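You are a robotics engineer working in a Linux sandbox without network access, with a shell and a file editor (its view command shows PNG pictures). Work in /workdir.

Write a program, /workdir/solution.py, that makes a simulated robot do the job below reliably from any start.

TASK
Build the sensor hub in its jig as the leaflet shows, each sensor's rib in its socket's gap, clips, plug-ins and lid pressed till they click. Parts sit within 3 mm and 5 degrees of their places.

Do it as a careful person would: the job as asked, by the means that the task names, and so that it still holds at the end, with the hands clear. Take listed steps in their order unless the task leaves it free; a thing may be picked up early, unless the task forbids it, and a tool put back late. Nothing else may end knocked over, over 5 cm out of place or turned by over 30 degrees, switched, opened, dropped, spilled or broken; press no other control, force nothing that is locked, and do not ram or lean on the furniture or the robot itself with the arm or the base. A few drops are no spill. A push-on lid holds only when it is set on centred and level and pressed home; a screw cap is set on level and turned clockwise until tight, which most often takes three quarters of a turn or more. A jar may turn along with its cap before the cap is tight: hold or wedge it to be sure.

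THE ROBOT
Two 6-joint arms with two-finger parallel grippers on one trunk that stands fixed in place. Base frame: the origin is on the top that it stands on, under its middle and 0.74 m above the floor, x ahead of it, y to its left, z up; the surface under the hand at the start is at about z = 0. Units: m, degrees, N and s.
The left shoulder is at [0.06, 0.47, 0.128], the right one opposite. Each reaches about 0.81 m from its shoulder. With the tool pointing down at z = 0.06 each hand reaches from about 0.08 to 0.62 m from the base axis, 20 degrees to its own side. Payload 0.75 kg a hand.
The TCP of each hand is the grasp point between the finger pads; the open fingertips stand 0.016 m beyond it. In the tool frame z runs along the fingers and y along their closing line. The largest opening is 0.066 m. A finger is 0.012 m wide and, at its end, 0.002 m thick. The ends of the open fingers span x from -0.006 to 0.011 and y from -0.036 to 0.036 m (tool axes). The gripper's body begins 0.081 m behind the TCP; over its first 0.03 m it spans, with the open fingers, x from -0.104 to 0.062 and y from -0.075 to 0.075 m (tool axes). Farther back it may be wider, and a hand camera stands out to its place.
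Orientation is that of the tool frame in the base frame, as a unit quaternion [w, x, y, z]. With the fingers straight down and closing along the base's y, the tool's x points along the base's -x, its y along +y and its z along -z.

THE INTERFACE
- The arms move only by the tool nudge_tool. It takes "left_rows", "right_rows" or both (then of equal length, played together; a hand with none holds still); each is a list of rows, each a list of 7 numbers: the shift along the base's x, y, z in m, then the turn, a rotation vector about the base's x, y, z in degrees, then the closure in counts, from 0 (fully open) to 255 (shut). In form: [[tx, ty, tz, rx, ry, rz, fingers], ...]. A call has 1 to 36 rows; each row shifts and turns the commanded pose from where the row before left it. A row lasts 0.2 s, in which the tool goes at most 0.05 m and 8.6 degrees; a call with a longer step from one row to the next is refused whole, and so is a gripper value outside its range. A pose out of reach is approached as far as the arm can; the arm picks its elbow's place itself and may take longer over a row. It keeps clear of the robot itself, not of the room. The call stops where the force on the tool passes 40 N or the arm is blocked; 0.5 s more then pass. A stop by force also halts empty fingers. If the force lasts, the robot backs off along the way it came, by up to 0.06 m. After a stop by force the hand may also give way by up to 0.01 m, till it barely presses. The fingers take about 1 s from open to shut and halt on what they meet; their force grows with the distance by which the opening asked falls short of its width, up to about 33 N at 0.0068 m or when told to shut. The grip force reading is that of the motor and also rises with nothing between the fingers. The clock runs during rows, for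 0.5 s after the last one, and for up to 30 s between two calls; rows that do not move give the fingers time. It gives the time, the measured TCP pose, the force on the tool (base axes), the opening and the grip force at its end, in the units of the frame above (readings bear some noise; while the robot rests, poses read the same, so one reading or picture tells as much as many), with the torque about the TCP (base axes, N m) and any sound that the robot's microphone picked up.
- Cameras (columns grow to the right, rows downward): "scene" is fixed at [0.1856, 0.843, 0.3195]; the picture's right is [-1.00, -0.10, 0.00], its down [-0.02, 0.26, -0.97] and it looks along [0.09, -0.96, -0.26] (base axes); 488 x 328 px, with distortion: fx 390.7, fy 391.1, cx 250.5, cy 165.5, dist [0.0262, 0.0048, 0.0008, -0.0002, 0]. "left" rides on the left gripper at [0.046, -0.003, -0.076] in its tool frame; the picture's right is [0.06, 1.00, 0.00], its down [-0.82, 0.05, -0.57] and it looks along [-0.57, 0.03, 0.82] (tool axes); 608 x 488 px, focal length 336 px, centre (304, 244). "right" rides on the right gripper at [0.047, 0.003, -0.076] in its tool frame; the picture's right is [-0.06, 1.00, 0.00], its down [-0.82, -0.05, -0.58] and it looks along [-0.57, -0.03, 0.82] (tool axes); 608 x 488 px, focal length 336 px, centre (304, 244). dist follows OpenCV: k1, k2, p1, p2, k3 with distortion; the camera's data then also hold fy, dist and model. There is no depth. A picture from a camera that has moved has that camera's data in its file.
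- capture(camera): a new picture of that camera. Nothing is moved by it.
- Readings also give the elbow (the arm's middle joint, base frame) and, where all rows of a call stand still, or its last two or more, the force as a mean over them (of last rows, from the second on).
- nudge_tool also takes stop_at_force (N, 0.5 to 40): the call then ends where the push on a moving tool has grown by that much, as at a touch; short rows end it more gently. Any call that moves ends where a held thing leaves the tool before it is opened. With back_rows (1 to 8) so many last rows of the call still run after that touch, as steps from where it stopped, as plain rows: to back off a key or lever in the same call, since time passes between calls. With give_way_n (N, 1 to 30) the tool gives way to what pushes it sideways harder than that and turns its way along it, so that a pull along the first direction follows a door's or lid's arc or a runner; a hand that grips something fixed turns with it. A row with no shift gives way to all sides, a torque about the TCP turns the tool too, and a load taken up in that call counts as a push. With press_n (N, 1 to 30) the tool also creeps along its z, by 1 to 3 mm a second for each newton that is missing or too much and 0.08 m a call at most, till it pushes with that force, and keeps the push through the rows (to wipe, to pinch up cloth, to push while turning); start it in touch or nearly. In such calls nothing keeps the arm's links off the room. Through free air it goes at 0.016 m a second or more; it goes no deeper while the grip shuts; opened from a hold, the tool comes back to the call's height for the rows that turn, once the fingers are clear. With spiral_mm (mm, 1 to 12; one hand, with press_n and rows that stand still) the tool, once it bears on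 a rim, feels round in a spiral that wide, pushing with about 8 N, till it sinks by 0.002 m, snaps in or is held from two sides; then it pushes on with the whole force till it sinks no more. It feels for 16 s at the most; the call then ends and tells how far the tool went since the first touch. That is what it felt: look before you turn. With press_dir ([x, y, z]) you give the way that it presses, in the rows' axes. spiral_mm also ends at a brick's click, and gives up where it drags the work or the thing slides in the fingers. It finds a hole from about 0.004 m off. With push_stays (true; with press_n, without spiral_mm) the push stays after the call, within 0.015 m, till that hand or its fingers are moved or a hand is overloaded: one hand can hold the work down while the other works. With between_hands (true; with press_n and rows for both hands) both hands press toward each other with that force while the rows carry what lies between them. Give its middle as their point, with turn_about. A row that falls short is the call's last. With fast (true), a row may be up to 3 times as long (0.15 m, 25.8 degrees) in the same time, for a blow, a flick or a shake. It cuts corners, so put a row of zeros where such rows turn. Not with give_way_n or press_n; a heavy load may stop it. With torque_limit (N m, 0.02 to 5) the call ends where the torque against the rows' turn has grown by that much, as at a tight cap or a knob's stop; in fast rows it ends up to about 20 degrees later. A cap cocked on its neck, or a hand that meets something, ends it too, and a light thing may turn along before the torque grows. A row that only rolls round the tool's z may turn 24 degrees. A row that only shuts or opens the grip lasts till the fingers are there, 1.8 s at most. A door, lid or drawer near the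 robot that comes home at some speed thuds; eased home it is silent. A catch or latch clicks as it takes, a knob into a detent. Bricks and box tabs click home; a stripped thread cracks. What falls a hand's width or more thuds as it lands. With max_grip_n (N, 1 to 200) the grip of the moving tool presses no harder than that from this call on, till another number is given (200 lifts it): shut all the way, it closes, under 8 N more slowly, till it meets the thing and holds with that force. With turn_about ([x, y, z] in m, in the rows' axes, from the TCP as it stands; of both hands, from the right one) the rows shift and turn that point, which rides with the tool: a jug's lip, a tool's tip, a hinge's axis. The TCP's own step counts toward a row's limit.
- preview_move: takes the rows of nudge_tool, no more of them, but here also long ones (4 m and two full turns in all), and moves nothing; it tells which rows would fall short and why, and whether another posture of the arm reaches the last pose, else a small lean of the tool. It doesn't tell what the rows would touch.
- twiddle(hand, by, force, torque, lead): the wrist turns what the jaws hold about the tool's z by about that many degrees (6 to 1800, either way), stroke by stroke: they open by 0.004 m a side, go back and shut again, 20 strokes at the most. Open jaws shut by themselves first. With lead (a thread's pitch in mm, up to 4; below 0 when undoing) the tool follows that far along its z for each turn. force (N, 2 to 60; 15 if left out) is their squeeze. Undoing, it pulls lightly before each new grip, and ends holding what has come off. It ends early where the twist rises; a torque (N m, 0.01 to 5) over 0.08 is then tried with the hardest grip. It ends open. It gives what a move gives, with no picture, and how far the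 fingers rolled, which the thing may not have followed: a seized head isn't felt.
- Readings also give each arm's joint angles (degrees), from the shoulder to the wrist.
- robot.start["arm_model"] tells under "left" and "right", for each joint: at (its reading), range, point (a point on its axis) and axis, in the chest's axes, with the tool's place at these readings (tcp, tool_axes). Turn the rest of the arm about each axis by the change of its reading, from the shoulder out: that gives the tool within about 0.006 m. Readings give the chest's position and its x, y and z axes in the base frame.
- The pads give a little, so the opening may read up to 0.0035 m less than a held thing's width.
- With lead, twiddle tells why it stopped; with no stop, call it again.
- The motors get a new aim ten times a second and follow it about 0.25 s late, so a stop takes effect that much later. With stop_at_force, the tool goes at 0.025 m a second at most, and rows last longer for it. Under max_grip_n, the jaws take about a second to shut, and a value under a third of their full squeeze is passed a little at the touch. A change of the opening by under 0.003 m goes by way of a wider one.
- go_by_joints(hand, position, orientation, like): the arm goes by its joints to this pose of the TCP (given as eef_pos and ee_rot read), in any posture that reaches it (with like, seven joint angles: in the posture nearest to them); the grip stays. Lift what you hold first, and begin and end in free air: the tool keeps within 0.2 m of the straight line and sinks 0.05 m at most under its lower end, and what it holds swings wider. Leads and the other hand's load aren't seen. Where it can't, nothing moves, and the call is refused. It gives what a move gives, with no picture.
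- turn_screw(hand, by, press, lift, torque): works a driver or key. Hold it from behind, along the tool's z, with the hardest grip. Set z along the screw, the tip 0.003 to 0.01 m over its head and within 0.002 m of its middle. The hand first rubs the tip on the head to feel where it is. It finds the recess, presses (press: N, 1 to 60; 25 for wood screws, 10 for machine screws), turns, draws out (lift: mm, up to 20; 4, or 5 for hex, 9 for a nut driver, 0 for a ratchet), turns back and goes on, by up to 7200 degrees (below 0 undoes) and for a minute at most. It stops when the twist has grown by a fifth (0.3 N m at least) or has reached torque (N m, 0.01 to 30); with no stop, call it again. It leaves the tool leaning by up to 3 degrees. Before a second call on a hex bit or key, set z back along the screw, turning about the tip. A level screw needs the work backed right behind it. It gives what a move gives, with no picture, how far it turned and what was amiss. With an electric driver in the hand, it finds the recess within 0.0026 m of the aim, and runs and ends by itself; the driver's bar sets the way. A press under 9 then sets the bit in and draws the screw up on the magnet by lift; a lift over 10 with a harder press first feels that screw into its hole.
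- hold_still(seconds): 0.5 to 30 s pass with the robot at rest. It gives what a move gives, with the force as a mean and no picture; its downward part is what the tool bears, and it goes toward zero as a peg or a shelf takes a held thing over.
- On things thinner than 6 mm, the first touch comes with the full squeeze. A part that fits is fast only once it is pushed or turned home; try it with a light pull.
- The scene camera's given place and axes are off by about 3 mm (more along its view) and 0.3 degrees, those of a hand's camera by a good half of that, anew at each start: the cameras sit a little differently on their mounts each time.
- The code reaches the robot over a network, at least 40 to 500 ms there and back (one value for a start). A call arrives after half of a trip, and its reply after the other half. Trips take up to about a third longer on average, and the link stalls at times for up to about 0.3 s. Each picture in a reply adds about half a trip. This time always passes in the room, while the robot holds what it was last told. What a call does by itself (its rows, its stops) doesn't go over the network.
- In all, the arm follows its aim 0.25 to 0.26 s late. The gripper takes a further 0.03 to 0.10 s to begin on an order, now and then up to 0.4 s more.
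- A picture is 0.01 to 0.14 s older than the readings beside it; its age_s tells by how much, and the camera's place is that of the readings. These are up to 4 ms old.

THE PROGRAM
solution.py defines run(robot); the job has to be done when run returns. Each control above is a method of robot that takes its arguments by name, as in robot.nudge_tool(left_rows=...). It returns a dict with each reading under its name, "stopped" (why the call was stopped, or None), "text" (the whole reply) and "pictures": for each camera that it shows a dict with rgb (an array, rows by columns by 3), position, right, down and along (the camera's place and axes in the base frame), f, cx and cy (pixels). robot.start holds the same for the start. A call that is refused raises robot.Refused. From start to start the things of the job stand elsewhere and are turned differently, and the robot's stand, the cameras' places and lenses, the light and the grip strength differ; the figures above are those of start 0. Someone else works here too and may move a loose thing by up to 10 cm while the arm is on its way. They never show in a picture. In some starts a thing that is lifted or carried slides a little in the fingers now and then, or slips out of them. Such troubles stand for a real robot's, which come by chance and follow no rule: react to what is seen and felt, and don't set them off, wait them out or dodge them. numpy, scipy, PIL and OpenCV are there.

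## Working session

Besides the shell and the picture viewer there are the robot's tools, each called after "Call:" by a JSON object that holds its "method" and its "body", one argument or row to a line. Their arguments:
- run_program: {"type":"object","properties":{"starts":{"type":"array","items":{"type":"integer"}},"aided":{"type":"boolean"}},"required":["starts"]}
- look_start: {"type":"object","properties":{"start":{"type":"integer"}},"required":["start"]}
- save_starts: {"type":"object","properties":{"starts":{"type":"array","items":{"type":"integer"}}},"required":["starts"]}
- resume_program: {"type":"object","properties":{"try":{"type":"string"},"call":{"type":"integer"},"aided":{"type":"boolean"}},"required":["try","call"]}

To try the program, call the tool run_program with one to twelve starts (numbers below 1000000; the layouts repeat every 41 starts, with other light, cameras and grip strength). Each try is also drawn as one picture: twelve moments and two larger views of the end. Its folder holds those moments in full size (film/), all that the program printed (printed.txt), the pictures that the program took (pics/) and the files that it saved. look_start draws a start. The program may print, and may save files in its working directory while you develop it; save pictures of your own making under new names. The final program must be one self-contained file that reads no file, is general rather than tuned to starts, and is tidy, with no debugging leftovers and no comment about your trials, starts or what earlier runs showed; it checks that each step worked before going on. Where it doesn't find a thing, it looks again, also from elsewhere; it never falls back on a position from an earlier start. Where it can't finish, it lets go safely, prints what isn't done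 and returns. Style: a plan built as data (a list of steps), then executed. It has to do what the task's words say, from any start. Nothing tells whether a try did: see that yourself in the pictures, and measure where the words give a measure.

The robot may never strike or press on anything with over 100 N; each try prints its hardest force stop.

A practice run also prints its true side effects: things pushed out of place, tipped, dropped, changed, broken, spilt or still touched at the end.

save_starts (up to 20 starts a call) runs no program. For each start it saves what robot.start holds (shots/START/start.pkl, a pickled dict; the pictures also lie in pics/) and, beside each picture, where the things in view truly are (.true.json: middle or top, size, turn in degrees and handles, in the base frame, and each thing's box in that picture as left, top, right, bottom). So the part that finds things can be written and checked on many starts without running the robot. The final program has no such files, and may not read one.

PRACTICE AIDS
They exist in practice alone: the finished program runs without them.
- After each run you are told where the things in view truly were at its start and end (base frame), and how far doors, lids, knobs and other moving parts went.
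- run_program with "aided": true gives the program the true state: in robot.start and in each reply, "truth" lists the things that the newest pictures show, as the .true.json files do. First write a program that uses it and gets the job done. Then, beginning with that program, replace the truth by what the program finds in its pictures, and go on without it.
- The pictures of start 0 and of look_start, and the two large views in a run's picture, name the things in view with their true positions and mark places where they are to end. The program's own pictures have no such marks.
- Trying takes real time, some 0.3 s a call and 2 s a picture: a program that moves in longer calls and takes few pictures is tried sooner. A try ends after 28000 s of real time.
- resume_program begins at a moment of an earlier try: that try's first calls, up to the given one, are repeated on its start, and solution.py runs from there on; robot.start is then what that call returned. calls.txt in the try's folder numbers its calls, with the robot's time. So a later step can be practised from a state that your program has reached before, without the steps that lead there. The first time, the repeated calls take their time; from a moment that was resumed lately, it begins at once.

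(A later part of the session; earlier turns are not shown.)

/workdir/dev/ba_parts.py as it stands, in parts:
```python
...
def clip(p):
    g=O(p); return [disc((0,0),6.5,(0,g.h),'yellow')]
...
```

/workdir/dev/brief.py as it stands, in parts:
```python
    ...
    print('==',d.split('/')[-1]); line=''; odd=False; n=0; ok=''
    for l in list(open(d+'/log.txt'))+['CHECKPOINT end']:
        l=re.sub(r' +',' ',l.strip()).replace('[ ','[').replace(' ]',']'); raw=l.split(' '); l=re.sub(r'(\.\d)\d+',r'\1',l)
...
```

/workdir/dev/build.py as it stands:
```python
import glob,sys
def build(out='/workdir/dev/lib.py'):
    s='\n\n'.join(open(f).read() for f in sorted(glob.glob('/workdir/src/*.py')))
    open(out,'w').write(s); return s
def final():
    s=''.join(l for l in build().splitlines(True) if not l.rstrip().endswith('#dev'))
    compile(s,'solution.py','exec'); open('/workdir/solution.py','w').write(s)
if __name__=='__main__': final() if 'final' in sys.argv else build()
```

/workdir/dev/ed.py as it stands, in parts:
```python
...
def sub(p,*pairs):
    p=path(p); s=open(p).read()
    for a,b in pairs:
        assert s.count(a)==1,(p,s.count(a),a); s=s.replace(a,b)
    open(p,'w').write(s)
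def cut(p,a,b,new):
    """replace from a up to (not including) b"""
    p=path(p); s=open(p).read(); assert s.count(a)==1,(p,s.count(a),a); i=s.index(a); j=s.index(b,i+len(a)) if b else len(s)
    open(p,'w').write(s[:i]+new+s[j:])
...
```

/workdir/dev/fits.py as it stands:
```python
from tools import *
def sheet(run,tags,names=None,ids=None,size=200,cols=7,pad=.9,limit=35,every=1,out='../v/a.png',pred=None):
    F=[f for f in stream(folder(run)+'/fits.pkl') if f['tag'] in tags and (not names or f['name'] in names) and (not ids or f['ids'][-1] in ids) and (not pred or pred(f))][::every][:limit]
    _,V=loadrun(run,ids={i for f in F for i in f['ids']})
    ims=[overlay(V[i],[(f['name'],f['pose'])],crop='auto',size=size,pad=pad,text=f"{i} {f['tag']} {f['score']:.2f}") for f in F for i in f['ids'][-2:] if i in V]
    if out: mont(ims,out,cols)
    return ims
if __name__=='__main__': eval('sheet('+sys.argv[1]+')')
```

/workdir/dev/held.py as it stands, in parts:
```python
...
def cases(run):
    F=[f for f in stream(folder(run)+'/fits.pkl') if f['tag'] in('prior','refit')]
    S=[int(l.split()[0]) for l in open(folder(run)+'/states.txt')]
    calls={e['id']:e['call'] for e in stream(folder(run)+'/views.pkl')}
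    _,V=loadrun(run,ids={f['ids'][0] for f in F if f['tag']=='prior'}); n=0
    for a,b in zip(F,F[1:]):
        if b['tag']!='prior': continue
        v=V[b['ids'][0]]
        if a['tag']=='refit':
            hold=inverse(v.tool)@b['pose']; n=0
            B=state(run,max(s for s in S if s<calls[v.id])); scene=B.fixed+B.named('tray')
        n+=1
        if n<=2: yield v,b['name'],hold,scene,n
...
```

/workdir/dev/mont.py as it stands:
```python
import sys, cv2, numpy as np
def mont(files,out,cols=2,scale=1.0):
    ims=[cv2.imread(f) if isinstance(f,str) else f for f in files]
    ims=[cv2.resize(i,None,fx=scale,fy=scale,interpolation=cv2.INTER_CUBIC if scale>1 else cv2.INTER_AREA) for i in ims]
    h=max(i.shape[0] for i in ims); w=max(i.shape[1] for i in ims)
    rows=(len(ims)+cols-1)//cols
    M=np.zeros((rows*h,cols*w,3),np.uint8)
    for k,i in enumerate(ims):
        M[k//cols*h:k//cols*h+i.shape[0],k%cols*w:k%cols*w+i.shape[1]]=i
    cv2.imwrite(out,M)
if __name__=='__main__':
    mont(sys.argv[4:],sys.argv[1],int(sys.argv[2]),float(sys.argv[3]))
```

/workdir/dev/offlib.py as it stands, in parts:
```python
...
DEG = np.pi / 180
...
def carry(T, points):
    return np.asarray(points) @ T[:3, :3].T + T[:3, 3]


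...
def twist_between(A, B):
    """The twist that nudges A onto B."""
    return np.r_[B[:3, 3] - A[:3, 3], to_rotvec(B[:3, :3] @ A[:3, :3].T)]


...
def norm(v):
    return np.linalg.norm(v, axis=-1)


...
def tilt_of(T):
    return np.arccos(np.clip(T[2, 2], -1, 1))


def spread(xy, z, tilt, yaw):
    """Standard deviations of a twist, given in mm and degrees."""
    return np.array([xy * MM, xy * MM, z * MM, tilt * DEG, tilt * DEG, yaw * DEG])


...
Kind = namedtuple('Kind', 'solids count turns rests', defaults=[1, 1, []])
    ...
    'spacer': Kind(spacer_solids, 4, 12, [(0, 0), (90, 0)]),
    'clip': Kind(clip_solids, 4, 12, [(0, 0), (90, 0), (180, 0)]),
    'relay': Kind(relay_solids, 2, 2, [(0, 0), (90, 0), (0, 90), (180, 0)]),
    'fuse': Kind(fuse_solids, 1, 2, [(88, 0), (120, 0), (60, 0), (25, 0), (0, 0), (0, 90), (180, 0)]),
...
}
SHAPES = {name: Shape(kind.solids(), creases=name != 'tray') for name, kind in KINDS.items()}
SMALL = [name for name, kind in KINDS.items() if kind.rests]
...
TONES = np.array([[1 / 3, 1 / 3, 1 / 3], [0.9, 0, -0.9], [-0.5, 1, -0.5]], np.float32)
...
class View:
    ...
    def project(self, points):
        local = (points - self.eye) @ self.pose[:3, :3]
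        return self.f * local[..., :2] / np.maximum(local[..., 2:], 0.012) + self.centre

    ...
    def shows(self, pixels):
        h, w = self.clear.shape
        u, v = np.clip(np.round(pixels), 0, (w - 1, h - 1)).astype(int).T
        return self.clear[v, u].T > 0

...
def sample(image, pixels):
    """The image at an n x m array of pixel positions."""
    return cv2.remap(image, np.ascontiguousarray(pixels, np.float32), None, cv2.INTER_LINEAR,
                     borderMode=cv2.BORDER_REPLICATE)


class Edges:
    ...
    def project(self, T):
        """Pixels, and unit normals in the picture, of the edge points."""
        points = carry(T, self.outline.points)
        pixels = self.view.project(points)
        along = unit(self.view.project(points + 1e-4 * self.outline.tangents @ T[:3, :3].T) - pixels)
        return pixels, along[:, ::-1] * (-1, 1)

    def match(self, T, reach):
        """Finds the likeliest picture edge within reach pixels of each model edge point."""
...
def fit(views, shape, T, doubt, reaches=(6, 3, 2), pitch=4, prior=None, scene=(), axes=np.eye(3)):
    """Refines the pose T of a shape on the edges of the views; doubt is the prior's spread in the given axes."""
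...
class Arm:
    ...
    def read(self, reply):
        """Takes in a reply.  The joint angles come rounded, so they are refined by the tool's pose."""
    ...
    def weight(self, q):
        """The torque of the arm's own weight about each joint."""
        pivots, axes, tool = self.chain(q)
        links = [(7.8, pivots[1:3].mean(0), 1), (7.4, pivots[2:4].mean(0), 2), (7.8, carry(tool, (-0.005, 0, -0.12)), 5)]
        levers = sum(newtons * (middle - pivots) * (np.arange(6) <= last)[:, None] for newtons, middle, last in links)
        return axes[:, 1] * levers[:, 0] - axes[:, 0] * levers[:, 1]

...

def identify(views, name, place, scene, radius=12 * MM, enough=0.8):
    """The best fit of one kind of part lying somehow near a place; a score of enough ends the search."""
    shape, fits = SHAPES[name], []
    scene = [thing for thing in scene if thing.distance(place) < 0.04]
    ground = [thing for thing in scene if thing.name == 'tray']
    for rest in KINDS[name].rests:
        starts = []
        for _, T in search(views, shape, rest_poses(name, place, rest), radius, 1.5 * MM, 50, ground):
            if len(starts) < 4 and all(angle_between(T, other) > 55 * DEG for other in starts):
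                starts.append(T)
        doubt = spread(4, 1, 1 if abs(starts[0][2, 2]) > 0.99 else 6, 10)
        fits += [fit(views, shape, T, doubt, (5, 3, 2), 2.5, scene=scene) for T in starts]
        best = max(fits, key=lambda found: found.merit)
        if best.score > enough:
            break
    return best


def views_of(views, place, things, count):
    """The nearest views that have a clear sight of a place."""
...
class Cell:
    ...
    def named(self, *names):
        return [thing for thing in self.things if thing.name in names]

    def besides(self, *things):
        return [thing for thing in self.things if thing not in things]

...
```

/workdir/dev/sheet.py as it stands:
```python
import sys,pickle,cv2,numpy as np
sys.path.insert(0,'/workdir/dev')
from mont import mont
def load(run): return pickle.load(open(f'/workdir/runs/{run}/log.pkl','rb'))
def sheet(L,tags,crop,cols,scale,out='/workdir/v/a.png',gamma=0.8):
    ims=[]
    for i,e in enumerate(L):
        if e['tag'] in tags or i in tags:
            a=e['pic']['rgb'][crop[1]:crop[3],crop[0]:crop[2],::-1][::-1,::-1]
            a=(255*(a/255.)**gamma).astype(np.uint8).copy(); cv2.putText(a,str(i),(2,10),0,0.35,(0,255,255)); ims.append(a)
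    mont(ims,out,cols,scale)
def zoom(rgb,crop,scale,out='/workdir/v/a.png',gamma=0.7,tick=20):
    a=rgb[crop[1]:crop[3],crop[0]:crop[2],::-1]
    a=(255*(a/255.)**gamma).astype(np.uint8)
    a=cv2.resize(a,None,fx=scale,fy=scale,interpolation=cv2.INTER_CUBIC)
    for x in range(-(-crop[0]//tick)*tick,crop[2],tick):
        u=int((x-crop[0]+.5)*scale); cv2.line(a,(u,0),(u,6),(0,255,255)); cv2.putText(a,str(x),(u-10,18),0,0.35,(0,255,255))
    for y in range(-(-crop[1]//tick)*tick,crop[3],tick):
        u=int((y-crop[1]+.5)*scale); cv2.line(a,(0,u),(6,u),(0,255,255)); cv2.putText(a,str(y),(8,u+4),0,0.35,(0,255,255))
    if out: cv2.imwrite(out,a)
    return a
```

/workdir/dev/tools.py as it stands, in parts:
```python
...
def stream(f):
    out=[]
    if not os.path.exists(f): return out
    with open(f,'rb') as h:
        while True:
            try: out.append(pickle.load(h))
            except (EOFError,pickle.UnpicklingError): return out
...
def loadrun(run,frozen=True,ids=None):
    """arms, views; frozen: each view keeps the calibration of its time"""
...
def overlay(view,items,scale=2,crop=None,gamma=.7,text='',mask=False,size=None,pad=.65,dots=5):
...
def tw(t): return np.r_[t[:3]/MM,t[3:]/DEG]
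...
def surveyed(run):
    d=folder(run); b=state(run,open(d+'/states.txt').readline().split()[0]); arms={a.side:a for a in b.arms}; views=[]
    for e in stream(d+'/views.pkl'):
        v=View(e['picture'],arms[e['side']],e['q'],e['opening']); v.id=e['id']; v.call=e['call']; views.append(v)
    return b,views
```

```bash
cd /workdir/dev; cat > t.py <<'E'
from tools import *
import re
for d in sorted(glob.glob('../runs/01[469]_start*')):
    L=open(d+'/log.txt').read().split('\n'); want={}
    for a,b in zip(L,L[1:]):
        m=re.match(r'\s+c\d+ view (\d+)',a)
        if m and re.match(r'  refit \w+ 1 ',b): want[int(m[1])]=b
    F={f['ids'][0]:f for f in stream(d+'/fits.pkl') if f['tag']=='refit'}
    _,V=loadrun(d,ids=want)
    for i,v in V.items():
        lean=180-tilt_of(v.tool)/DEG
        if lean>33 and i in F and F[i]['score']>.5:
            f=F[i]; sh=SHAPES[f['name']]
            g=fit([v],sh,f['pose'],spread(10,10,1,5),(4,3,2,2),2)
            print(d[8:],i,round(lean),(v.q/DEG).round(),v.arm.weight(v.q).round(2)[3:],re.sub(' +',' ',want[i])[6:44],'free',tw(twist_between(f['pose'],g.pose))[:3].round(1),round(g.score,2))
E
python3 t.py
```

```text
016_start101 96 48 [  47.   15.  128.   69.   49. -127.] [-0.28 -0.31  0.  ]  fuse 1 0.764 [ 0.89 1.43 -0.06 0.19 0 free [-2.2  3.8 -2.4] 0.91
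016_start101 97 49 [  46.   15.  128.   69.   51. -129.] [-0.29 -0.32  0.  ]  fuse 1 0.714 [ 0.7 1.79 -0.12 0.48 0. free [-2.2  3.8 -2.3] 0.86
016_start105 81 48 [-44.  59.  51. -52.  52.  79.] [ 0.38  0.06 -0.  ]  fuse 1 0.954 [ 1.22 -1.11 0.02 -0.8 0 free [-0.  -0.3 -0.1] 0.95
016_start109 46 51 [-100.    9.  136.   50.   70. -145.] [-0.27 -0.42  0.  ]  spacer 1 0.798 [ 0.11 0.62 0.12 0.32  free [-0.1 -0.   0.1] 0.8
016_start109 82 48 [  -6.   33.   98.   69.   39. -109.] [-0.29 -0.14 -0.  ]  fuse 1 0.925 [ 1.72 -0.69 0.15 1.11 - free [-0.3 -0.3  0.3] 0.92
016_start110 90 38 [-15.  56.  53.  37.  86.  64.] [-0.33 -0.15  0.  ]  fuse 1 0.966 [ 0.14 -0.39 -0.02 -1.37 free [-0. -0.  0.] 0.97
016_start111 86 40 [ 13.  63.  39. -23. 109. -29.] [ 0.21 -0.28 -0.  ]  relay 1 0.742 [-1.92 0.72 -0.07 1.26  free [ 0.  -0.3 -1. ] 0.72
016_start111 104 41 [ 14.  64.  38. -23. 110. -30.] [ 0.21 -0.28 -0.  ]  relay 1 0.745 [ 1.03 -1.72 -0.03 1.57 free [ 0.  -0.4 -1.4] 0.71
016_start111 119 40 [ 14.  64.  36. -23. 110. -31.] [ 0.21 -0.28 -0.  ]  relay 1 0.746 [ 1.02 -1.69 -0.05 1.59 free [ 0.1 -0.5 -1.1] 0.71
016_start111 136 40 [ 14.  65.  36. -24. 110. -31.] [ 0.22 -0.27 -0.  ]  relay 1 0.753 [-0.49 0.09 -0.15 1.55  free [-0.1 -0.3 -1.1] 0.72
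016_start111 152 40 [ 14.  64.  37. -24. 109. -31.] [ 0.22 -0.27 -0.  ]  relay 1 0.741 [-1. 0.36 -0.08 1.44 -1 free [-0.1 -0.4 -1.5] 0.71
016_start111 168 40 [ 14.  63.  39. -24. 108. -32.] [ 0.22 -0.27 -0.  ]  relay 1 0.513 [-0.57 -0.18 -0.21 1.27 free [ 0.  -0.6 -1.8] 0.55
016_start111 172 50 [ -19.   29.  108.   70.   46. -116.] [-0.3  -0.23  0.  ]  relay 1 0.899 [-1.17 -1.08 0.53 -1.48 free [-0.7 -0.6  0.4] 0.9
016_start111 178 48 [ 20.  33.  99. -64.  50. 120.] [ 0.34 -0.2   0.  ]  fuse 1 0.926 [-0.54 -1.55 0.16 -0.94  free [-0.5  0.6  0.5] 0.93
016_start111 195 48 [ 20.  33.  98. -65.  49. 120.] [ 0.34 -0.2   0.  ]  fuse 1 0.94 [ 1.91 0.29 0.21 -0.88 -0 free [-0.6  0.9  0.7] 0.95
016_start83 84 38 [ 14.  51.  60. -19. 102. -28.] [ 0.17 -0.31 -0.  ]  fuse 1 0.959 [ 0.04 0.41 -0.01 1.49 - free [0.1 0.1 0.3] 0.97
016_start85 86 38 [-10.  47.  68.  40.  76.  66.] [-0.32 -0.14  0.  ]  fuse 1 0.966 [-0.17 -0.63 -0.08 -2.29 free [-0.   0.1 -0.9] 0.97
016_start91 52 40 [ -7.  58.  49.   1. 113.  -8.] [-0.02 -0.37  0.  ]  spacer 1 0.701 [-0.43 0.39 0. 0. 0.7  free [0.  0.  0.1] 0.69
016_start91 87 48 [ 59.  48.  72. -40.  88. 133.] [ 0.37 -0.31  0.  ]  fuse 1 0.926 [ 1.64 -0.89 -0.18 -0.98 free [ 0.6 -1.2 -0.7] 0.94
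019_start101 79 48 [  47.   15.  128.   70.   50. -128.] [-0.28 -0.31  0.  ]  fuse 1 0.667 [ 1.22 -7.19 -0.14 -0.5  free [-3.2  5.4 -3.4] 0.89
019_start101 80 48 [  45.   16.  127.   68.   52. -127.] [-0.29 -0.32  0.  ]  fuse 1 0.623 [-0.39 0.38 -0.03 0.41 0 free [-3.2  5.2 -3.2] 0.85
019_start101 84 48 [  58.    6.  139.   97.   31. -129.] [-0.19 -0.32  0.  ]  fuse 1 0.678 [ 0.33 -9.13 -0.16 -0.84 free [-1.1  6.7 -4. ] 0.92
019_start101 85 47 [  59.    3.  142.   99.   27. -128.] [-0.17 -0.3   0.  ]  fuse 1 0.647 [ 0.13 -0.63 -0. 0.2 1.1 free [-1.1  7.7 -4.3] 0.87
019_start101 89 48 [  58.    5.  139.   96.   31. -128.] [-0.19 -0.31  0.  ]  fuse 1 0.658 [ 0.41 -8.64 -0.16 -0.44 free [-1.1  6.4 -4. ] 0.9
019_start101 93 48 [ -24.   52.   63.   41.   90. -122.] [-0.39 -0.29  0.  ]  fuse 1 0.939 [ 2.15 0.9 0.13 1.11 0.2 free [ 0.  -0.2  0.2] 0.94
019_start117 78 38 [ 56.  56.  51. -24. 101. -40.] [ 0.21 -0.26 -0.  ]  fuse 1 0.968 [ 0.22 -0.58 -0.12 1.87  free [ 0.1 -0.2 -1.1] 0.98
019_start117 101 51 [104.  23. 117. -41.  77. 134.] [ 0.27 -0.41 -0.01]  sensor 1 0.742 [-1.52 -1.03 -0.67 -0. free [ 1.9 -0.5 -1. ] 0.79
019_start84 66 50 [ 60.  58.  53. -50.  47.  82.] [0.35 0.1  0.  ]  clip 1 0.675 [-2.56 -0.54 -0.23 0.21  free [ 0.6  0.1 -0.3] 0.68
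019_start84 68 40 [ 14.  17. 119. -57.  41. -71.] [ 0.22 -0.1  -0.  ]  clip 1 0.712 [-0.82 0.77 -0.04 -3.14  free [-0.1 -0.  -0.4] 0.65
019_start84 87 44 [ 11.  59.  49. -35.  96. 122.] [ 0.36 -0.25 -0.  ]  clip 1 0.536 [-0.17 1.15 -0.06 -3.12  free [0.3 1.  1.1] 0.6
019_start84 91 40 [-23.  48.  68.  44.  77.  69.] [-0.35 -0.16 -0.  ]  clip 1 0.845 [-0.17 0.15 0. 1.77 -0.4 free [0. 0. 0.] 0.84
019_start84 105 48 [ -31.   22.  117.   71.   52. -124.] [-0.32 -0.31  0.  ]  fuse 1 0.924 [ 0.29 0.67 -0.17 0.62 - free [ 0.9  0.8 -0.6] 0.94
019_start85 51 50 [ -66.   35.   96.   21.   93. -156.] [-0.18 -0.46  0.  ]  spacer 1 0.926 [-0.19 -1.35 0.09 0.3  free [-0.  -0.2  0.1] 0.93
019_start85 75 50 [ 34.  12. 132. -39.  77. 153.] [ 0.23 -0.45  0.  ]  clip 1 0.884 [ 2.27 3.3 -0.02 1.09 0. free [-0.   0.3 -0.1] 0.88
019_start85 89 38 [-6. 30. 98. 52. 38. 90.] [-0.22 -0.   -0.  ]  fuse 1 0.944 [-0.93 -2.21 0. -0.24 0. free [-0.  0. -0.] 0.95
019_start86 70 50 [ -62.   21.  121.  112.   23. -129.] [-0.14 -0.34  0.  ]  clip 1 0.689 [-1.52 1.18 -0.16 -0.65  free [ 0.4 -0.2 -0.2] 0.71
019_start86 72 50 [ 13.  18. 125. -81.  42. 131.] [ 0.26 -0.3   0.  ]  clip 1 0.664 [-1.81 2.95 0.09 0.05 -0 free [-0.2  0.1  0.1] 0.7
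019_start86 88 50 [ -34.   33.  101.   62.   63. -125.] [-0.37 -0.3   0.  ]  clip 1 0.717 [-0.48 -2.73 0.23 1.12 - free [-0.2 -0.3  0.2] 0.71
019_start86 105 50 [ -34.   40.   88.   52.   77. -129.] [-0.39 -0.32  0.  ]  clip 1 0.705 [ 0.4 -2.58 0.24 0.78 -0 free [-0.1 -0.4  0.3] 0.71
019_start86 121 50 [ 15.  30. 106. -60.  58. 127.] [ 0.34 -0.28  0.  ]  clip 1 0.671 [-1.08 2.4 0.15 -1.06 -0 free [-0.1  0.2  0.1] 0.71
019_start86 137 50 [ 14.  38.  92. -48.  73. 129.] [ 0.36 -0.3   0.  ]  clip 1 0.663 [ 0.07 2.97 0.14 -1.44 - free [-0.   0.3  0.2] 0.7
019_start86 152 45 [ -30.   22.  114.   71.   43. -115.] [-0.29 -0.22  0.  ]  clip 1 0.69 [-2.19 -1.75 -0.2 -1.69 2 free [ 0.6  0.4 -0.5] 0.71
019_start86 168 49 [ 11.  22. 119. -79.  41. 127.] [ 0.26 -0.27  0.  ]  clip 1 0.67 [-2.05 1.3 0.03 -0. 0.07  free [-0.1  0.   0. ] 0.68
019_start86 183 50 [ -31.   48.   73.   43.   92. -133.] [-0.38 -0.35 -0.  ]  clip 1 0.664 [ 0.89 -2.52 0.25 0.85 0 free [ 0.1 -0.5  0.3] 0.68
019_start87 91 48 [ -48.   22.  117.   79.   36. -120.] [-0.25 -0.22 -0.  ]  fuse 1 0.799 [-0.92 0.86 -0.31 -0.15  free [ 2.4  0.2 -1.2] 0.86
019_start88 81 48 [ 12.  35.  95. -67.  44. 103.] [ 0.32 -0.15 -0.  ]  fuse 1 0.787 [ 0.15 -0.86 0.08 -1.6 - free [0.  0.  0.1] 0.8
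019_start90 80 38 [-4. 49. 66. 43. 75. 72.] [-0.34 -0.13 -0.  ]  fuse 1 0.937 [-0.25 0.9 -0. 0.02 0.31 free [-0.   0.  -0.2] 0.94
019_start92 80 48 [ 13.  35.  95. -69.  43. 103.] [ 0.32 -0.15 -0.  ]  fuse 1 0.798 [ 1.19 -2.04 0.13 -1.63  free [-1.1  1.2  1. ] 0.79
019_start92 89 38 [ 12.  41.  78. -45.  58.  91.] [ 0.35 -0.05 -0.  ]  fuse 1 0.84 [-0.68 0.09 -0.18 -0.56 - free [ 0.7 -1.6 -1.4] 0.91
```

```bash
cd /workdir/dev; cat ed.py; python3 - <<'E'
from ed import *
sub('20',"""SHAPES = {name""","""MARKED_ENDS = {'clip': -1, 'relay': 1}     # only the hole in its foot, or the label on its head, tells such a part's ends apart
SHAPES = {name""")
sub('20',"Kind(clip_solids, 4, 12, [(0, 0), (90, 0), (180, 0)])","Kind(clip_solids, 4, 12, [(0, 0), (90, 0)])")
sub('20',"Kind(relay_solids, 2, 2, [(0, 0), (90, 0), (0, 90), (180, 0)])","Kind(relay_solids, 2, 2, [(0, 0), (90, 0), (0, 90)])")
sub('60','''def identify(views''','''def mark_seen(views, name, T):
    """How plainly the marked end of a part at the pose T shows its mark, and the other end none; below 0 if it is otherwise."""
    shape, total = SHAPES[name], 0
    half = (shape.high - shape.low) / 2
    for view, end in itertools.product(views, (-1, 1)):
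        rings = [[(k * x, k * y, end) for x, y in ((1, 0), (0, 1), (-1, 0), (0, -1))] for k in (0.2, 0.76)]
        points = carry(T, shape.middle + half * rings)
        sight = view.eye - points[0].mean(0)
        width = view.f * half[1] * end * (T[:3, 2] @ sight) / (sight @ sight)
        if width > 4 and view.shows(view.project(points)).all():
            inner, outer = np.median(np.log(sample(view.smooth, view.project(points))), 1) @ TONES.T
            total += end * MARKED_ENDS[name] * min(width / 10, 1) * min(norm(inner - outer) / 0.3 - 1, 1)
    return total


def identify(views''')
E
cat > t.py <<'E'
from tools import *
import collections
out=collections.defaultdict(list); ims=[]
for d in sorted(glob.glob('../runs/01[69]_start*')):
    F=[f for f in stream(d+'/fits.pkl') if f['tag']=='refit' and f['name'] in MARKED_ENDS and f['score']>.5]
    _,V=loadrun(d,ids={f['ids'][0] for f in F})
    for f in F:
        v=V[f['ids'][0]]; m=mark_seen([v],f['name'],f['pose']); k=f['name'],int(round(tilt_of(f['pose'])/90/DEG)); out[k].append(round(float(m),1))
        if m<.3 or k[1]: ims.append(overlay(v,[(f['name'],f['pose'])],crop='auto',size=130,text=f'{d[17:]} {v.id} {m:.1f}',dots=9))
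    b,views=surveyed(d)
    print(d,[(t.name[0],int(round(tilt_of(t.pose)/DEG)),round(float(mark_seen(views_of(views[:34],t.middle*(1,1,0),b.besides(t),7),t.name,t.pose)),1)) for t in b.named('clip','relay')])
for k in out: print(k,sorted(out[k]))
mont(ims,'../v/a.png',12)
E
python3 t.py
```

```text
import glob
def path(p): return glob.glob(f'/workdir/src/*{p}*.py')[0]
def sub(p,*pairs):
    p=path(p); s=open(p).read()
    for a,b in pairs:
        assert s.count(a)==1,(p,s.count(a),a); s=s.replace(a,b)
    open(p,'w').write(s)
def cut(p,a,b,new):
    """replace from a up to (not including) b"""
    p=path(p); s=open(p).read(); assert s.count(a)==1,(p,s.count(a),a); i=s.index(a); j=s.index(b,i+len(a)) if b else len(s)
    open(p,'w').write(s[:i]+new+s[j:])
def add(p,new): open(path(p),'a').write(new)Traceback (most recent call last):
  File "<stdin>", line 2, in <module>
  File "/workdir/dev/ed.py", line 5, in sub
    for a,b in pairs:
        ^^^
ValueError: too many values to unpack (expected 2)
Traceback (most recent call last):
  File "/workdir/dev/t.py", line 5, in <module>
    F=[f for f in stream(d+'/fits.pkl') if f['tag']=='refit' and f['name'] in MARKED_ENDS and f['score']>.5]
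                                                                              ^^^^^^^^^^^
NameError: name 'MARKED_ENDS' is not defined
```

View /workdir/v/a.png

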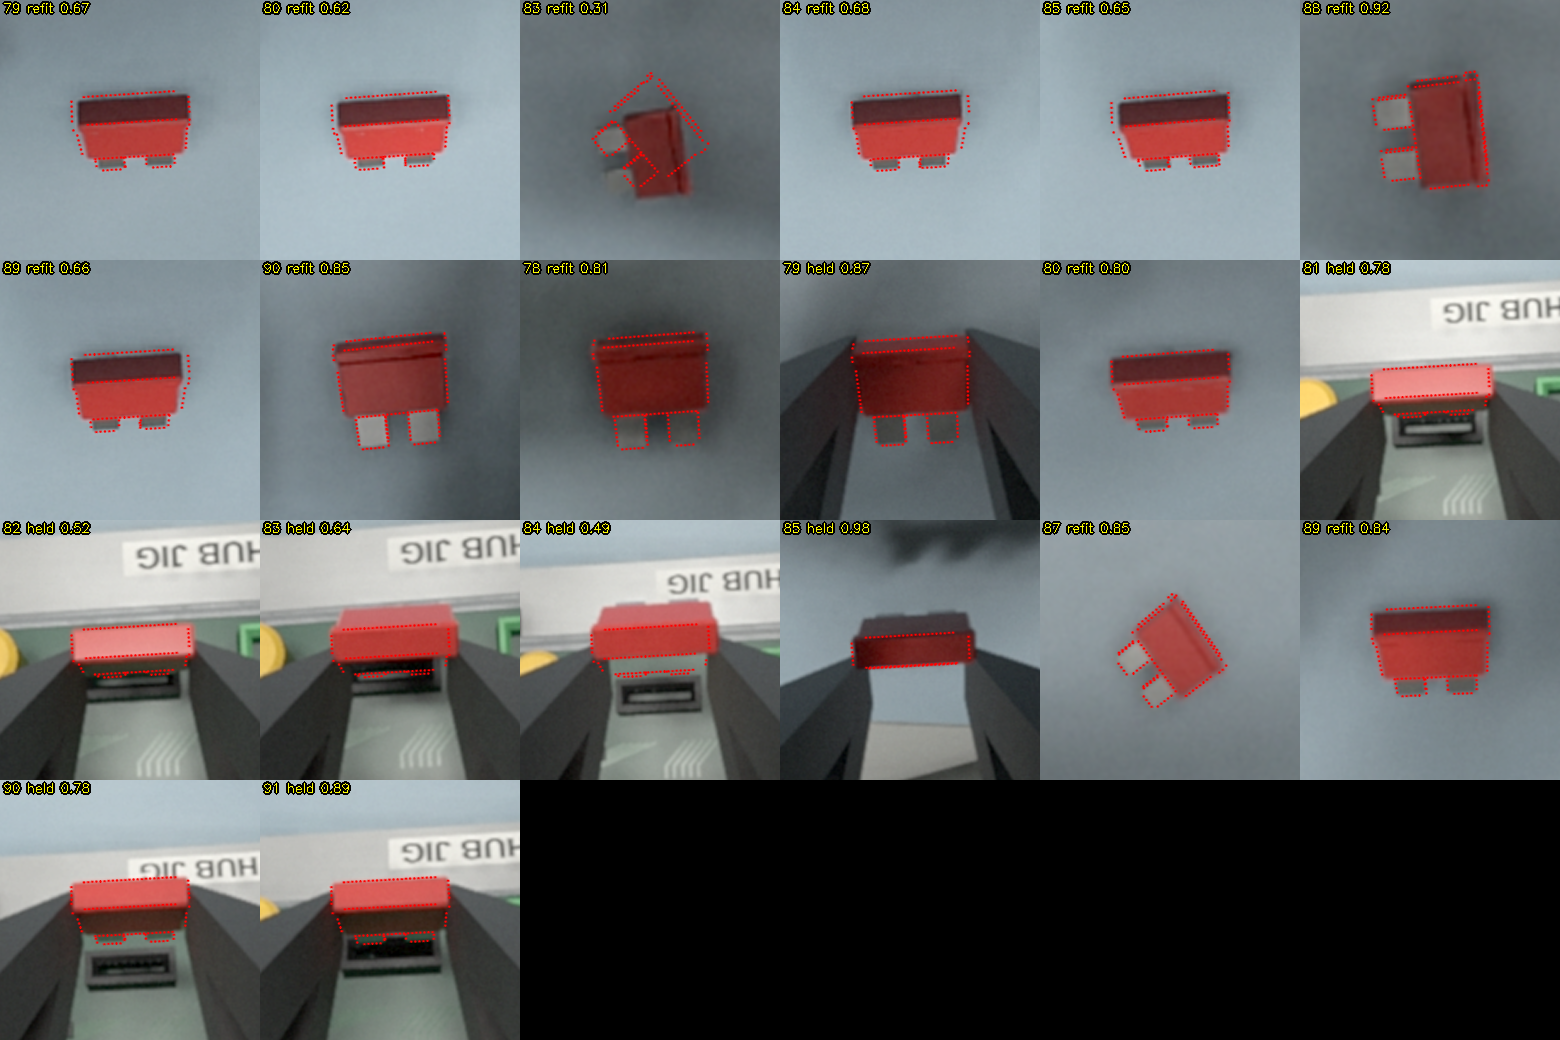

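```bash
cd /workdir/dev; python3 - <<'E'
from ed import *
sub('20',("""SHAPES = {name""","""MARKED_ENDS = {'clip': -1, 'relay': 1}     # only the hole in its foot, or the label on its head, tells such a part's ends apart
SHAPES = {name"""),
("Kind(clip_solids, 4, 12, [(0, 0), (90, 0), (180, 0)])","Kind(clip_solids, 4, 12, [(0, 0), (90, 0)])"),
("Kind(relay_solids, 2, 2, [(0, 0), (90, 0), (0, 90), (180, 0)])","Kind(relay_solids, 2, 2, [(0, 0), (90, 0), (0, 90)])"))
sub('60',('''def identify(views''','''def mark_seen(views, name, T):
    """How plainly the marked end of a part at the pose T shows its mark, and the other end none; below 0 if it is otherwise."""
    shape, total = SHAPES[name], 0
    half = (shape.high - shape.low) / 2
    for view, end in itertools.product(views, (-1, 1)):
        rings = [[(k * x, k * y, end) for x, y in ((1, 0), (0, 1), (-1, 0), (0, -1))] for k in (0.2, 0.76)]
        points = carry(T, shape.middle + half * rings)
        sight = view.eye - points[0].mean(0)
        width = view.f * half[1] * end * (T[:3, 2] @ sight) / (sight @ sight)
        if width > 4 and view.shows(view.project(points)).all():
            inner, outer = np.median(np.log(sample(view.smooth, view.project(points))), 1) @ TONES.T
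            total += end * MARKED_ENDS[name] * min(width / 10, 1) * min(norm(inner - outer) / 0.3 - 1, 1)
    return total


def identify(views'''))
E
python3 t.py
```

```text
../runs/016_start101 [('c', 0, 0.3), ('c', 0, 0.6), ('c', 0, 0.9), ('c', 0, 1.0), ('r', 0, 3.5), ('r', 0, 2.3)]
../runs/016_start105 [('c', 0, 0.3), ('c', 0, 0.6), ('c', 0, 2.0), ('c', 0, 2.2), ('r', 0, 0.7), ('r', 0, 1.4)]
../runs/016_start109 [('c', 0, 0.1), ('c', 0, -0.8), ('c', 0, 0.4), ('c', 0, 0.7), ('r', 0, 2.4), ('r', 0, 3.4)]
../runs/016_start110 [('c', 0, 1.8), ('c', 0, 0.8), ('c', 0, 1.3), ('c', 0, 1.5), ('r', 0, 4.7), ('r', 0, 0.8)]
../runs/016_start111 [('c', 0, 1.1), ('c', 0, 0.6), ('c', 0, 0.2), ('c', 0, 1.2), ('r', 0, 2.1), ('r', 90, 0.0)]
../runs/016_start83 [('c', 0, 1.0), ('c', 0, 0.0), ('c', 0, 0.7), ('c', 0, 2.0), ('r', 0, 2.1), ('r', 0, 3.1)]
../runs/016_start84 [('c', 0, 0.9), ('c', 0, 0.6), ('c', 0, -0.1), ('c', 0, 1.5), ('r', 0, 2.3), ('r', 0, 3.1)]
../runs/016_start85 [('c', 0, 0.5), ('c', 0, -0.4), ('c', 0, 1.4), ('c', 0, 1.3), ('r', 0, 2.7), ('r', 0, 2.3)]
../runs/016_start87 [('c', 0, 0.6), ('c', 0, 1.8), ('c', 0, 2.1), ('c', 0, 1.9), ('r', 0, 4.0), ('r', 0, 5.6)]
../runs/016_start91 [('c', 0, 1.8), ('c', 0, 0.3), ('c', 0, 0.0), ('c', 0, 0.4), ('r', 0, 3.5), ('r', 0, 2.5)]
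../runs/019_start101 [('c', 0, 1.0), ('c', 0, 0.4), ('c', 0, 0.8), ('c', 0, 0.8), ('r', 0, 3.5), ('r', 0, 2.3)]
../runs/019_start117 [('c', 0, -0.4), ('c', 0, 1.0), ('c', 0, 1.0), ('c', 0, 0.7), ('r', 0, 2.8), ('r', 0, 3.7)]
../runs/019_start84 [('c', 180, -0.6), ('c', 0, -0.1), ('c', 0, 0.6), ('c', 0, 1.2), ('r', 0, 2.7), ('r', 0, 2.3)]
../runs/019_start85 [('c', 0, 1.3), ('c', 0, -0.1), ('c', 0, 0.7), ('c', 0, 1.3), ('r', 0, 2.7), ('r', 0, 2.3)]
../runs/019_start86 [('c', 0, 1.9), ('c', 180, -1.6), ('c', 0, -0.2), ('c', 0, 1.4), ('r', 0, 3.8), ('r', 0, 3.3)]
../runs/019_start87 [('c', 0, 0.4), ('c', 0, 2.1), ('c', 0, 1.4), ('c', 0, 2.0), ('r', 0, 4.0), ('r', 0, 5.6)]
../runs/019_start88 [('c', 0, -1.1), ('c', 0, 0.1), ('c', 0, -1.3), ('c', 0, 1.3), ('r', 0, 3.4), ('r', 0, 1.9)]
../runs/019_start89 [('c', 0, 2.0), ('c', 0, 0.8), ('c', 0, 0.2), ('c', 0, 0.7), ('r', 0, 3.3), ('r', 0, 5.3)]
../runs/019_start90 [('c', 0, 0.2), ('c', 0, 1.3), ('c', 0, 0.8), ('c', 0, 1.6), ('r', 0, 1.6), ('r', 0, 4.3)]
../runs/019_start92 [('c', 0, 1.1), ('c', 0, 0.3), ('c', 0, 1.7), ('c', 0, -0.4), ('r', 0, 4.6), ('r', 0, 1.8)]
('clip', 0) [0.0, 0.1, 0.2, 0.2, 0.2, 0.2, 0.2, 0.3, 0.3, 0.4, 0.4, 0.4, 0.5, 0.5, 0.5, 0.5, 0.5, 0.5, 0.5, 0.5, 0.5, 0.6, 0.6, 0.6, 0.6, 0.6, 0.6, 0.6, 0.6, 0.6, 0.6, 0.6, 0.6, 0.6, 0.6, 0.7, 0.7, 0.7, 0.7, 0.7, 0.7, 0.7, 0.7, 0.7, 0.7, 0.8, 0.8, 0.8, 0.8, 0.8, 0.8, 0.8, 0.8, 0.8, 0.8, 0.8, 0.8, 0.8, 0.8, 0.8, 0.8, 0.8, 0.8, 0.8, 0.8, 0.8, 0.8, 0.8, 0.8, 0.8, 0.8, 0.8, 0.8, 0.8, 0.8, 0.8, 0.8, 0.9, 0.9, 0.9, 0.9, 0.9, 0.9, 0.9, 0.9, 0.9, 0.9, 0.9, 0.9, 0.9, 1.0]
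('relay', 0) [0.2, 0.4, 0.5, 0.5, 0.5, 0.6, 1.0, 1.0, 1.0, 1.0, 1.0, 1.0, 1.0, 1.0, 1.0, 1.0, 1.0, 1.0, 1.0, 1.0, 1.0, 1.0, 1.0, 1.0, 1.0, 1.0, 1.0, 1.0, 1.0, 1.0, 1.0, 1.0, 1.0, 1.0, 1.0, 1.0, 1.0, 1.0]
('relay', 1) [-0.4, -0.4, -0.3, -0.3, -0.3, -0.2, 0.0, 0.0, 0.0, 0.0, 0.0, 0.0, 1.0]
('clip', 2) [-0.7, -0.6]
('clip', 1) [-1.0, -1.0, -1.0, -1.0, -1.0, -1.0, -1.0, -0.7, 0.0, 0.0, 0.0, 0.0, 0.0, 0.0, 0.0, 0.0, -0.0, 0.0, 0.0, 0.9]
```

View /workdir/v/a.png

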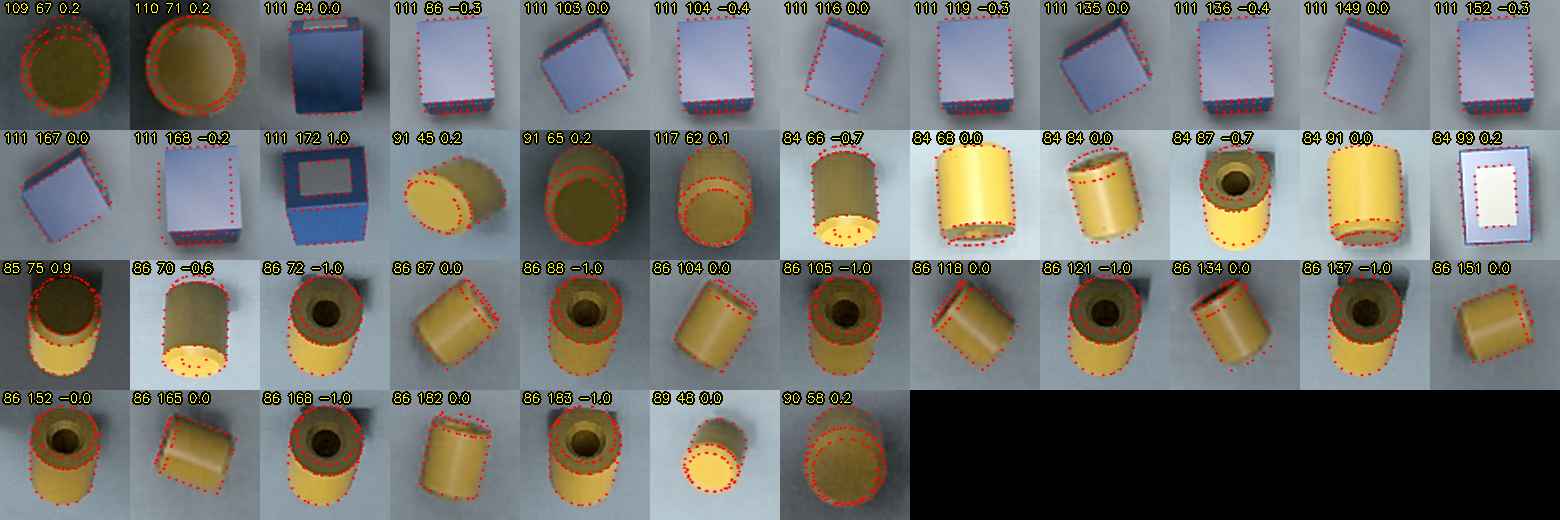

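```bash
cd /workdir/dev; python3 - <<'E'
from ed import *
cut('20',"MARKED_ENDS =","SHAPES =","""# Only the hole in a clip's foot, or the label on a relay's head, tells their ends apart: which end, and the mark's tone there.
MARKS = {'clip': (-1, (-1, 0, 0)), 'relay': (1, (0, 1, 0))}
""")
sub('60',("    half = (shape.high - shape.low) / 2\n","    (marked, tone), half = MARKS[name], (shape.high - shape.low) / 2\n"),
("end * MARKED_ENDS[name] * min(width / 10, 1) * min(norm(inner - outer) / 0.3 - 1, 1)","end * marked * min(width / 10, 1) * np.clip((inner - outer) @ tone / 0.25 - 1, -1, 1)"))
E
sed -i 's/MARKED_ENDS/MARKS/' t.py; python3 t.py
```

```text
../runs/016_start101 [('c', 0, 1.6), ('c', 0, 2.6), ('c', 0, 2.4), ('c', 0, 1.7), ('r', 0, 3.4), ('r', 0, 2.3)]
../runs/016_start105 [('c', 0, 2.4), ('c', 0, 2.5), ('c', 0, 3.4), ('c', 0, 4.0), ('r', 0, 0.4), ('r', 0, 1.0)]
../runs/016_start109 [('c', 0, 1.4), ('c', 0, 1.7), ('c', 0, 2.1), ('c', 0, 2.3), ('r', 0, 2.4), ('r', 0, 3.3)]
../runs/016_start110 [('c', 0, 3.5), ('c', 0, 1.2), ('c', 0, 2.2), ('c', 0, 3.5), ('r', 0, 4.4), ('r', 0, 0.8)]
../runs/016_start111 [('c', 0, 2.4), ('c', 0, 2.2), ('c', 0, 1.9), ('c', 0, 2.4), ('r', 0, 2.0), ('r', 90, 0.0)]
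../runs/016_start83 [('c', 0, 2.7), ('c', 0, 1.8), ('c', 0, 3.9), ('c', 0, 2.9), ('r', 0, 2.1), ('r', 0, 3.0)]
../runs/016_start84 [('c', 0, 2.3), ('c', 0, 1.7), ('c', 0, 2.3), ('c', 0, 2.7), ('r', 0, 2.3), ('r', 0, 2.9)]
../runs/016_start85 [('c', 0, 2.1), ('c', 0, 2.8), ('c', 0, 2.8), ('c', 0, 1.9), ('r', 0, 2.5), ('r', 0, 2.3)]
../runs/016_start87 [('c', 0, 2.6), ('c', 0, 2.5), ('c', 0, 3.5), ('c', 0, 3.2), ('r', 0, 3.8), ('r', 0, 5.4)]
../runs/016_start91 [('c', 0, 2.6), ('c', 0, 2.2), ('c', 0, 1.5), ('c', 0, 1.6), ('r', 0, 3.0), ('r', 0, 2.4)]
../runs/019_start101 [('c', 0, 2.4), ('c', 0, 1.1), ('c', 0, 2.6), ('c', 0, 1.6), ('r', 0, 3.2), ('r', 0, 2.3)]
../runs/019_start117 [('c', 0, 1.9), ('c', 0, 2.7), ('c', 0, 2.7), ('c', 0, 1.2), ('r', 0, 2.8), ('r', 0, 3.7)]
../runs/019_start84 [('c', 180, -1.7), ('c', 0, 2.3), ('c', 0, 2.2), ('c', 0, 2.2), ('r', 0, 2.5), ('r', 0, 2.3)]
../runs/019_start85 [('c', 0, 2.8), ('c', 0, 2.9), ('c', 0, 2.2), ('c', 0, 1.9), ('r', 0, 2.5), ('r', 0, 2.3)]
../runs/019_start86 [('c', 0, 3.0), ('c', 180, -3.5), ('c', 0, 1.6), ('c', 0, 2.8), ('r', 0, 3.7), ('r', 0, 3.1)]
../runs/019_start87 [('c', 0, 2.6), ('c', 0, 3.5), ('c', 0, 2.5), ('c', 0, 3.2), ('r', 0, 3.8), ('r', 0, 5.5)]
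../runs/019_start88 [('c', 0, 1.3), ('c', 0, 2.8), ('c', 0, 1.3), ('c', 0, 2.9), ('r', 0, 3.2), ('r', 0, 1.5)]
../runs/019_start89 [('c', 0, 3.6), ('c', 0, 2.3), ('c', 0, 2.3), ('c', 0, 2.6), ('r', 0, 3.2), ('r', 0, 4.9)]
../runs/019_start90 [('c', 0, 2.0), ('c', 0, 2.0), ('c', 0, 3.9), ('c', 0, 2.1), ('r', 0, 1.3), ('r', 0, 4.1)]
../runs/019_start92 [('c', 0, 2.3), ('c', 0, 2.0), ('c', 0, 2.6), ('c', 0, 2.8), ('r', 0, 4.0), ('r', 0, 1.3)]
('clip', 0) [0.4, 0.4, 0.5, 0.5, 0.6, 0.6, 0.6, 0.6, 0.7, 0.7, 0.7, 0.7, 0.7, 0.7, 0.7, 0.7, 0.7, 0.7, 0.7, 0.7, 0.7, 0.7, 0.7, 0.8, 0.8, 0.8, 0.8, 0.8, 0.8, 0.8, 0.8, 0.8, 0.8, 0.8, 0.8, 0.8, 0.8, 0.8, 0.9, 0.9, 0.9, 0.9, 0.9, 0.9, 0.9, 0.9, 0.9, 0.9, 0.9, 0.9, 0.9, 0.9, 0.9, 0.9, 1.0, 1.0, 1.0, 1.0, 1.0, 1.0, 1.0, 1.0, 1.0, 1.0, 1.0, 1.0, 1.0, 1.0, 1.0, 1.0, 1.0, 1.0, 1.0, 1.0, 1.0, 1.0, 1.0, 1.0, 1.0, 1.0, 1.0, 1.0, 1.0, 1.0, 1.0, 1.0, 1.0, 1.0, 1.0, 1.0, 1.0]
('relay', 0) [0.1, 0.3, 0.3, 0.4, 0.5, 0.5, 1.0, 1.0, 1.0, 1.0, 1.0, 1.0, 1.0, 1.0, 1.0, 1.0, 1.0, 1.0, 1.0, 1.0, 1.0, 1.0, 1.0, 1.0, 1.0, 1.0, 1.0, 1.0, 1.0, 1.0, 1.0, 1.0, 1.0, 1.0, 1.0, 1.0, 1.0, 1.0]
('relay', 1) [-0.5, -0.5, -0.5, -0.5, -0.4, -0.3, 0.0, 0.0, 0.0, 0.0, 0.0, 0.0, 1.0]
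('clip', 2) [-0.8, -0.8]
('clip', 1) [-1.0, -1.0, -1.0, -1.0, -1.0, -1.0, -1.0, -0.1, -0.1, 0.0, 0.0, 0.0, 0.0, 0.0, 0.0, 0.0, 0.0, 0.0, 0.0, 0.9]
```

```bash
cd /workdir/dev; grep -n "MARKS\|mark_seen" ../src/*.py; python3 fits.py "'016_start111',['refit'],['relay'],size=240,cols=6,ids=[84,86,104,152,168,172]"
```

```text
../src/20_models.py:110:MARKS = {'clip': (-1, (-1, 0, 0)), 'relay': (1, (0, 1, 0))}
../src/50_bench.py:36:LANDMARKS = ('jig', 'board', 'lid', 'tray')
../src/55_calibrate.py:80:        if thing.name in LANDMARKS and view.share(thing.shape, thing.pose) > 0.25 and norm(thing.middle - view.eye) < 0.55:
../src/60_find.py:153:def mark_seen(views, name, T):
../src/60_find.py:156:    (marked, tone), half = MARKS[name], (shape.high - shape.low) / 2
```

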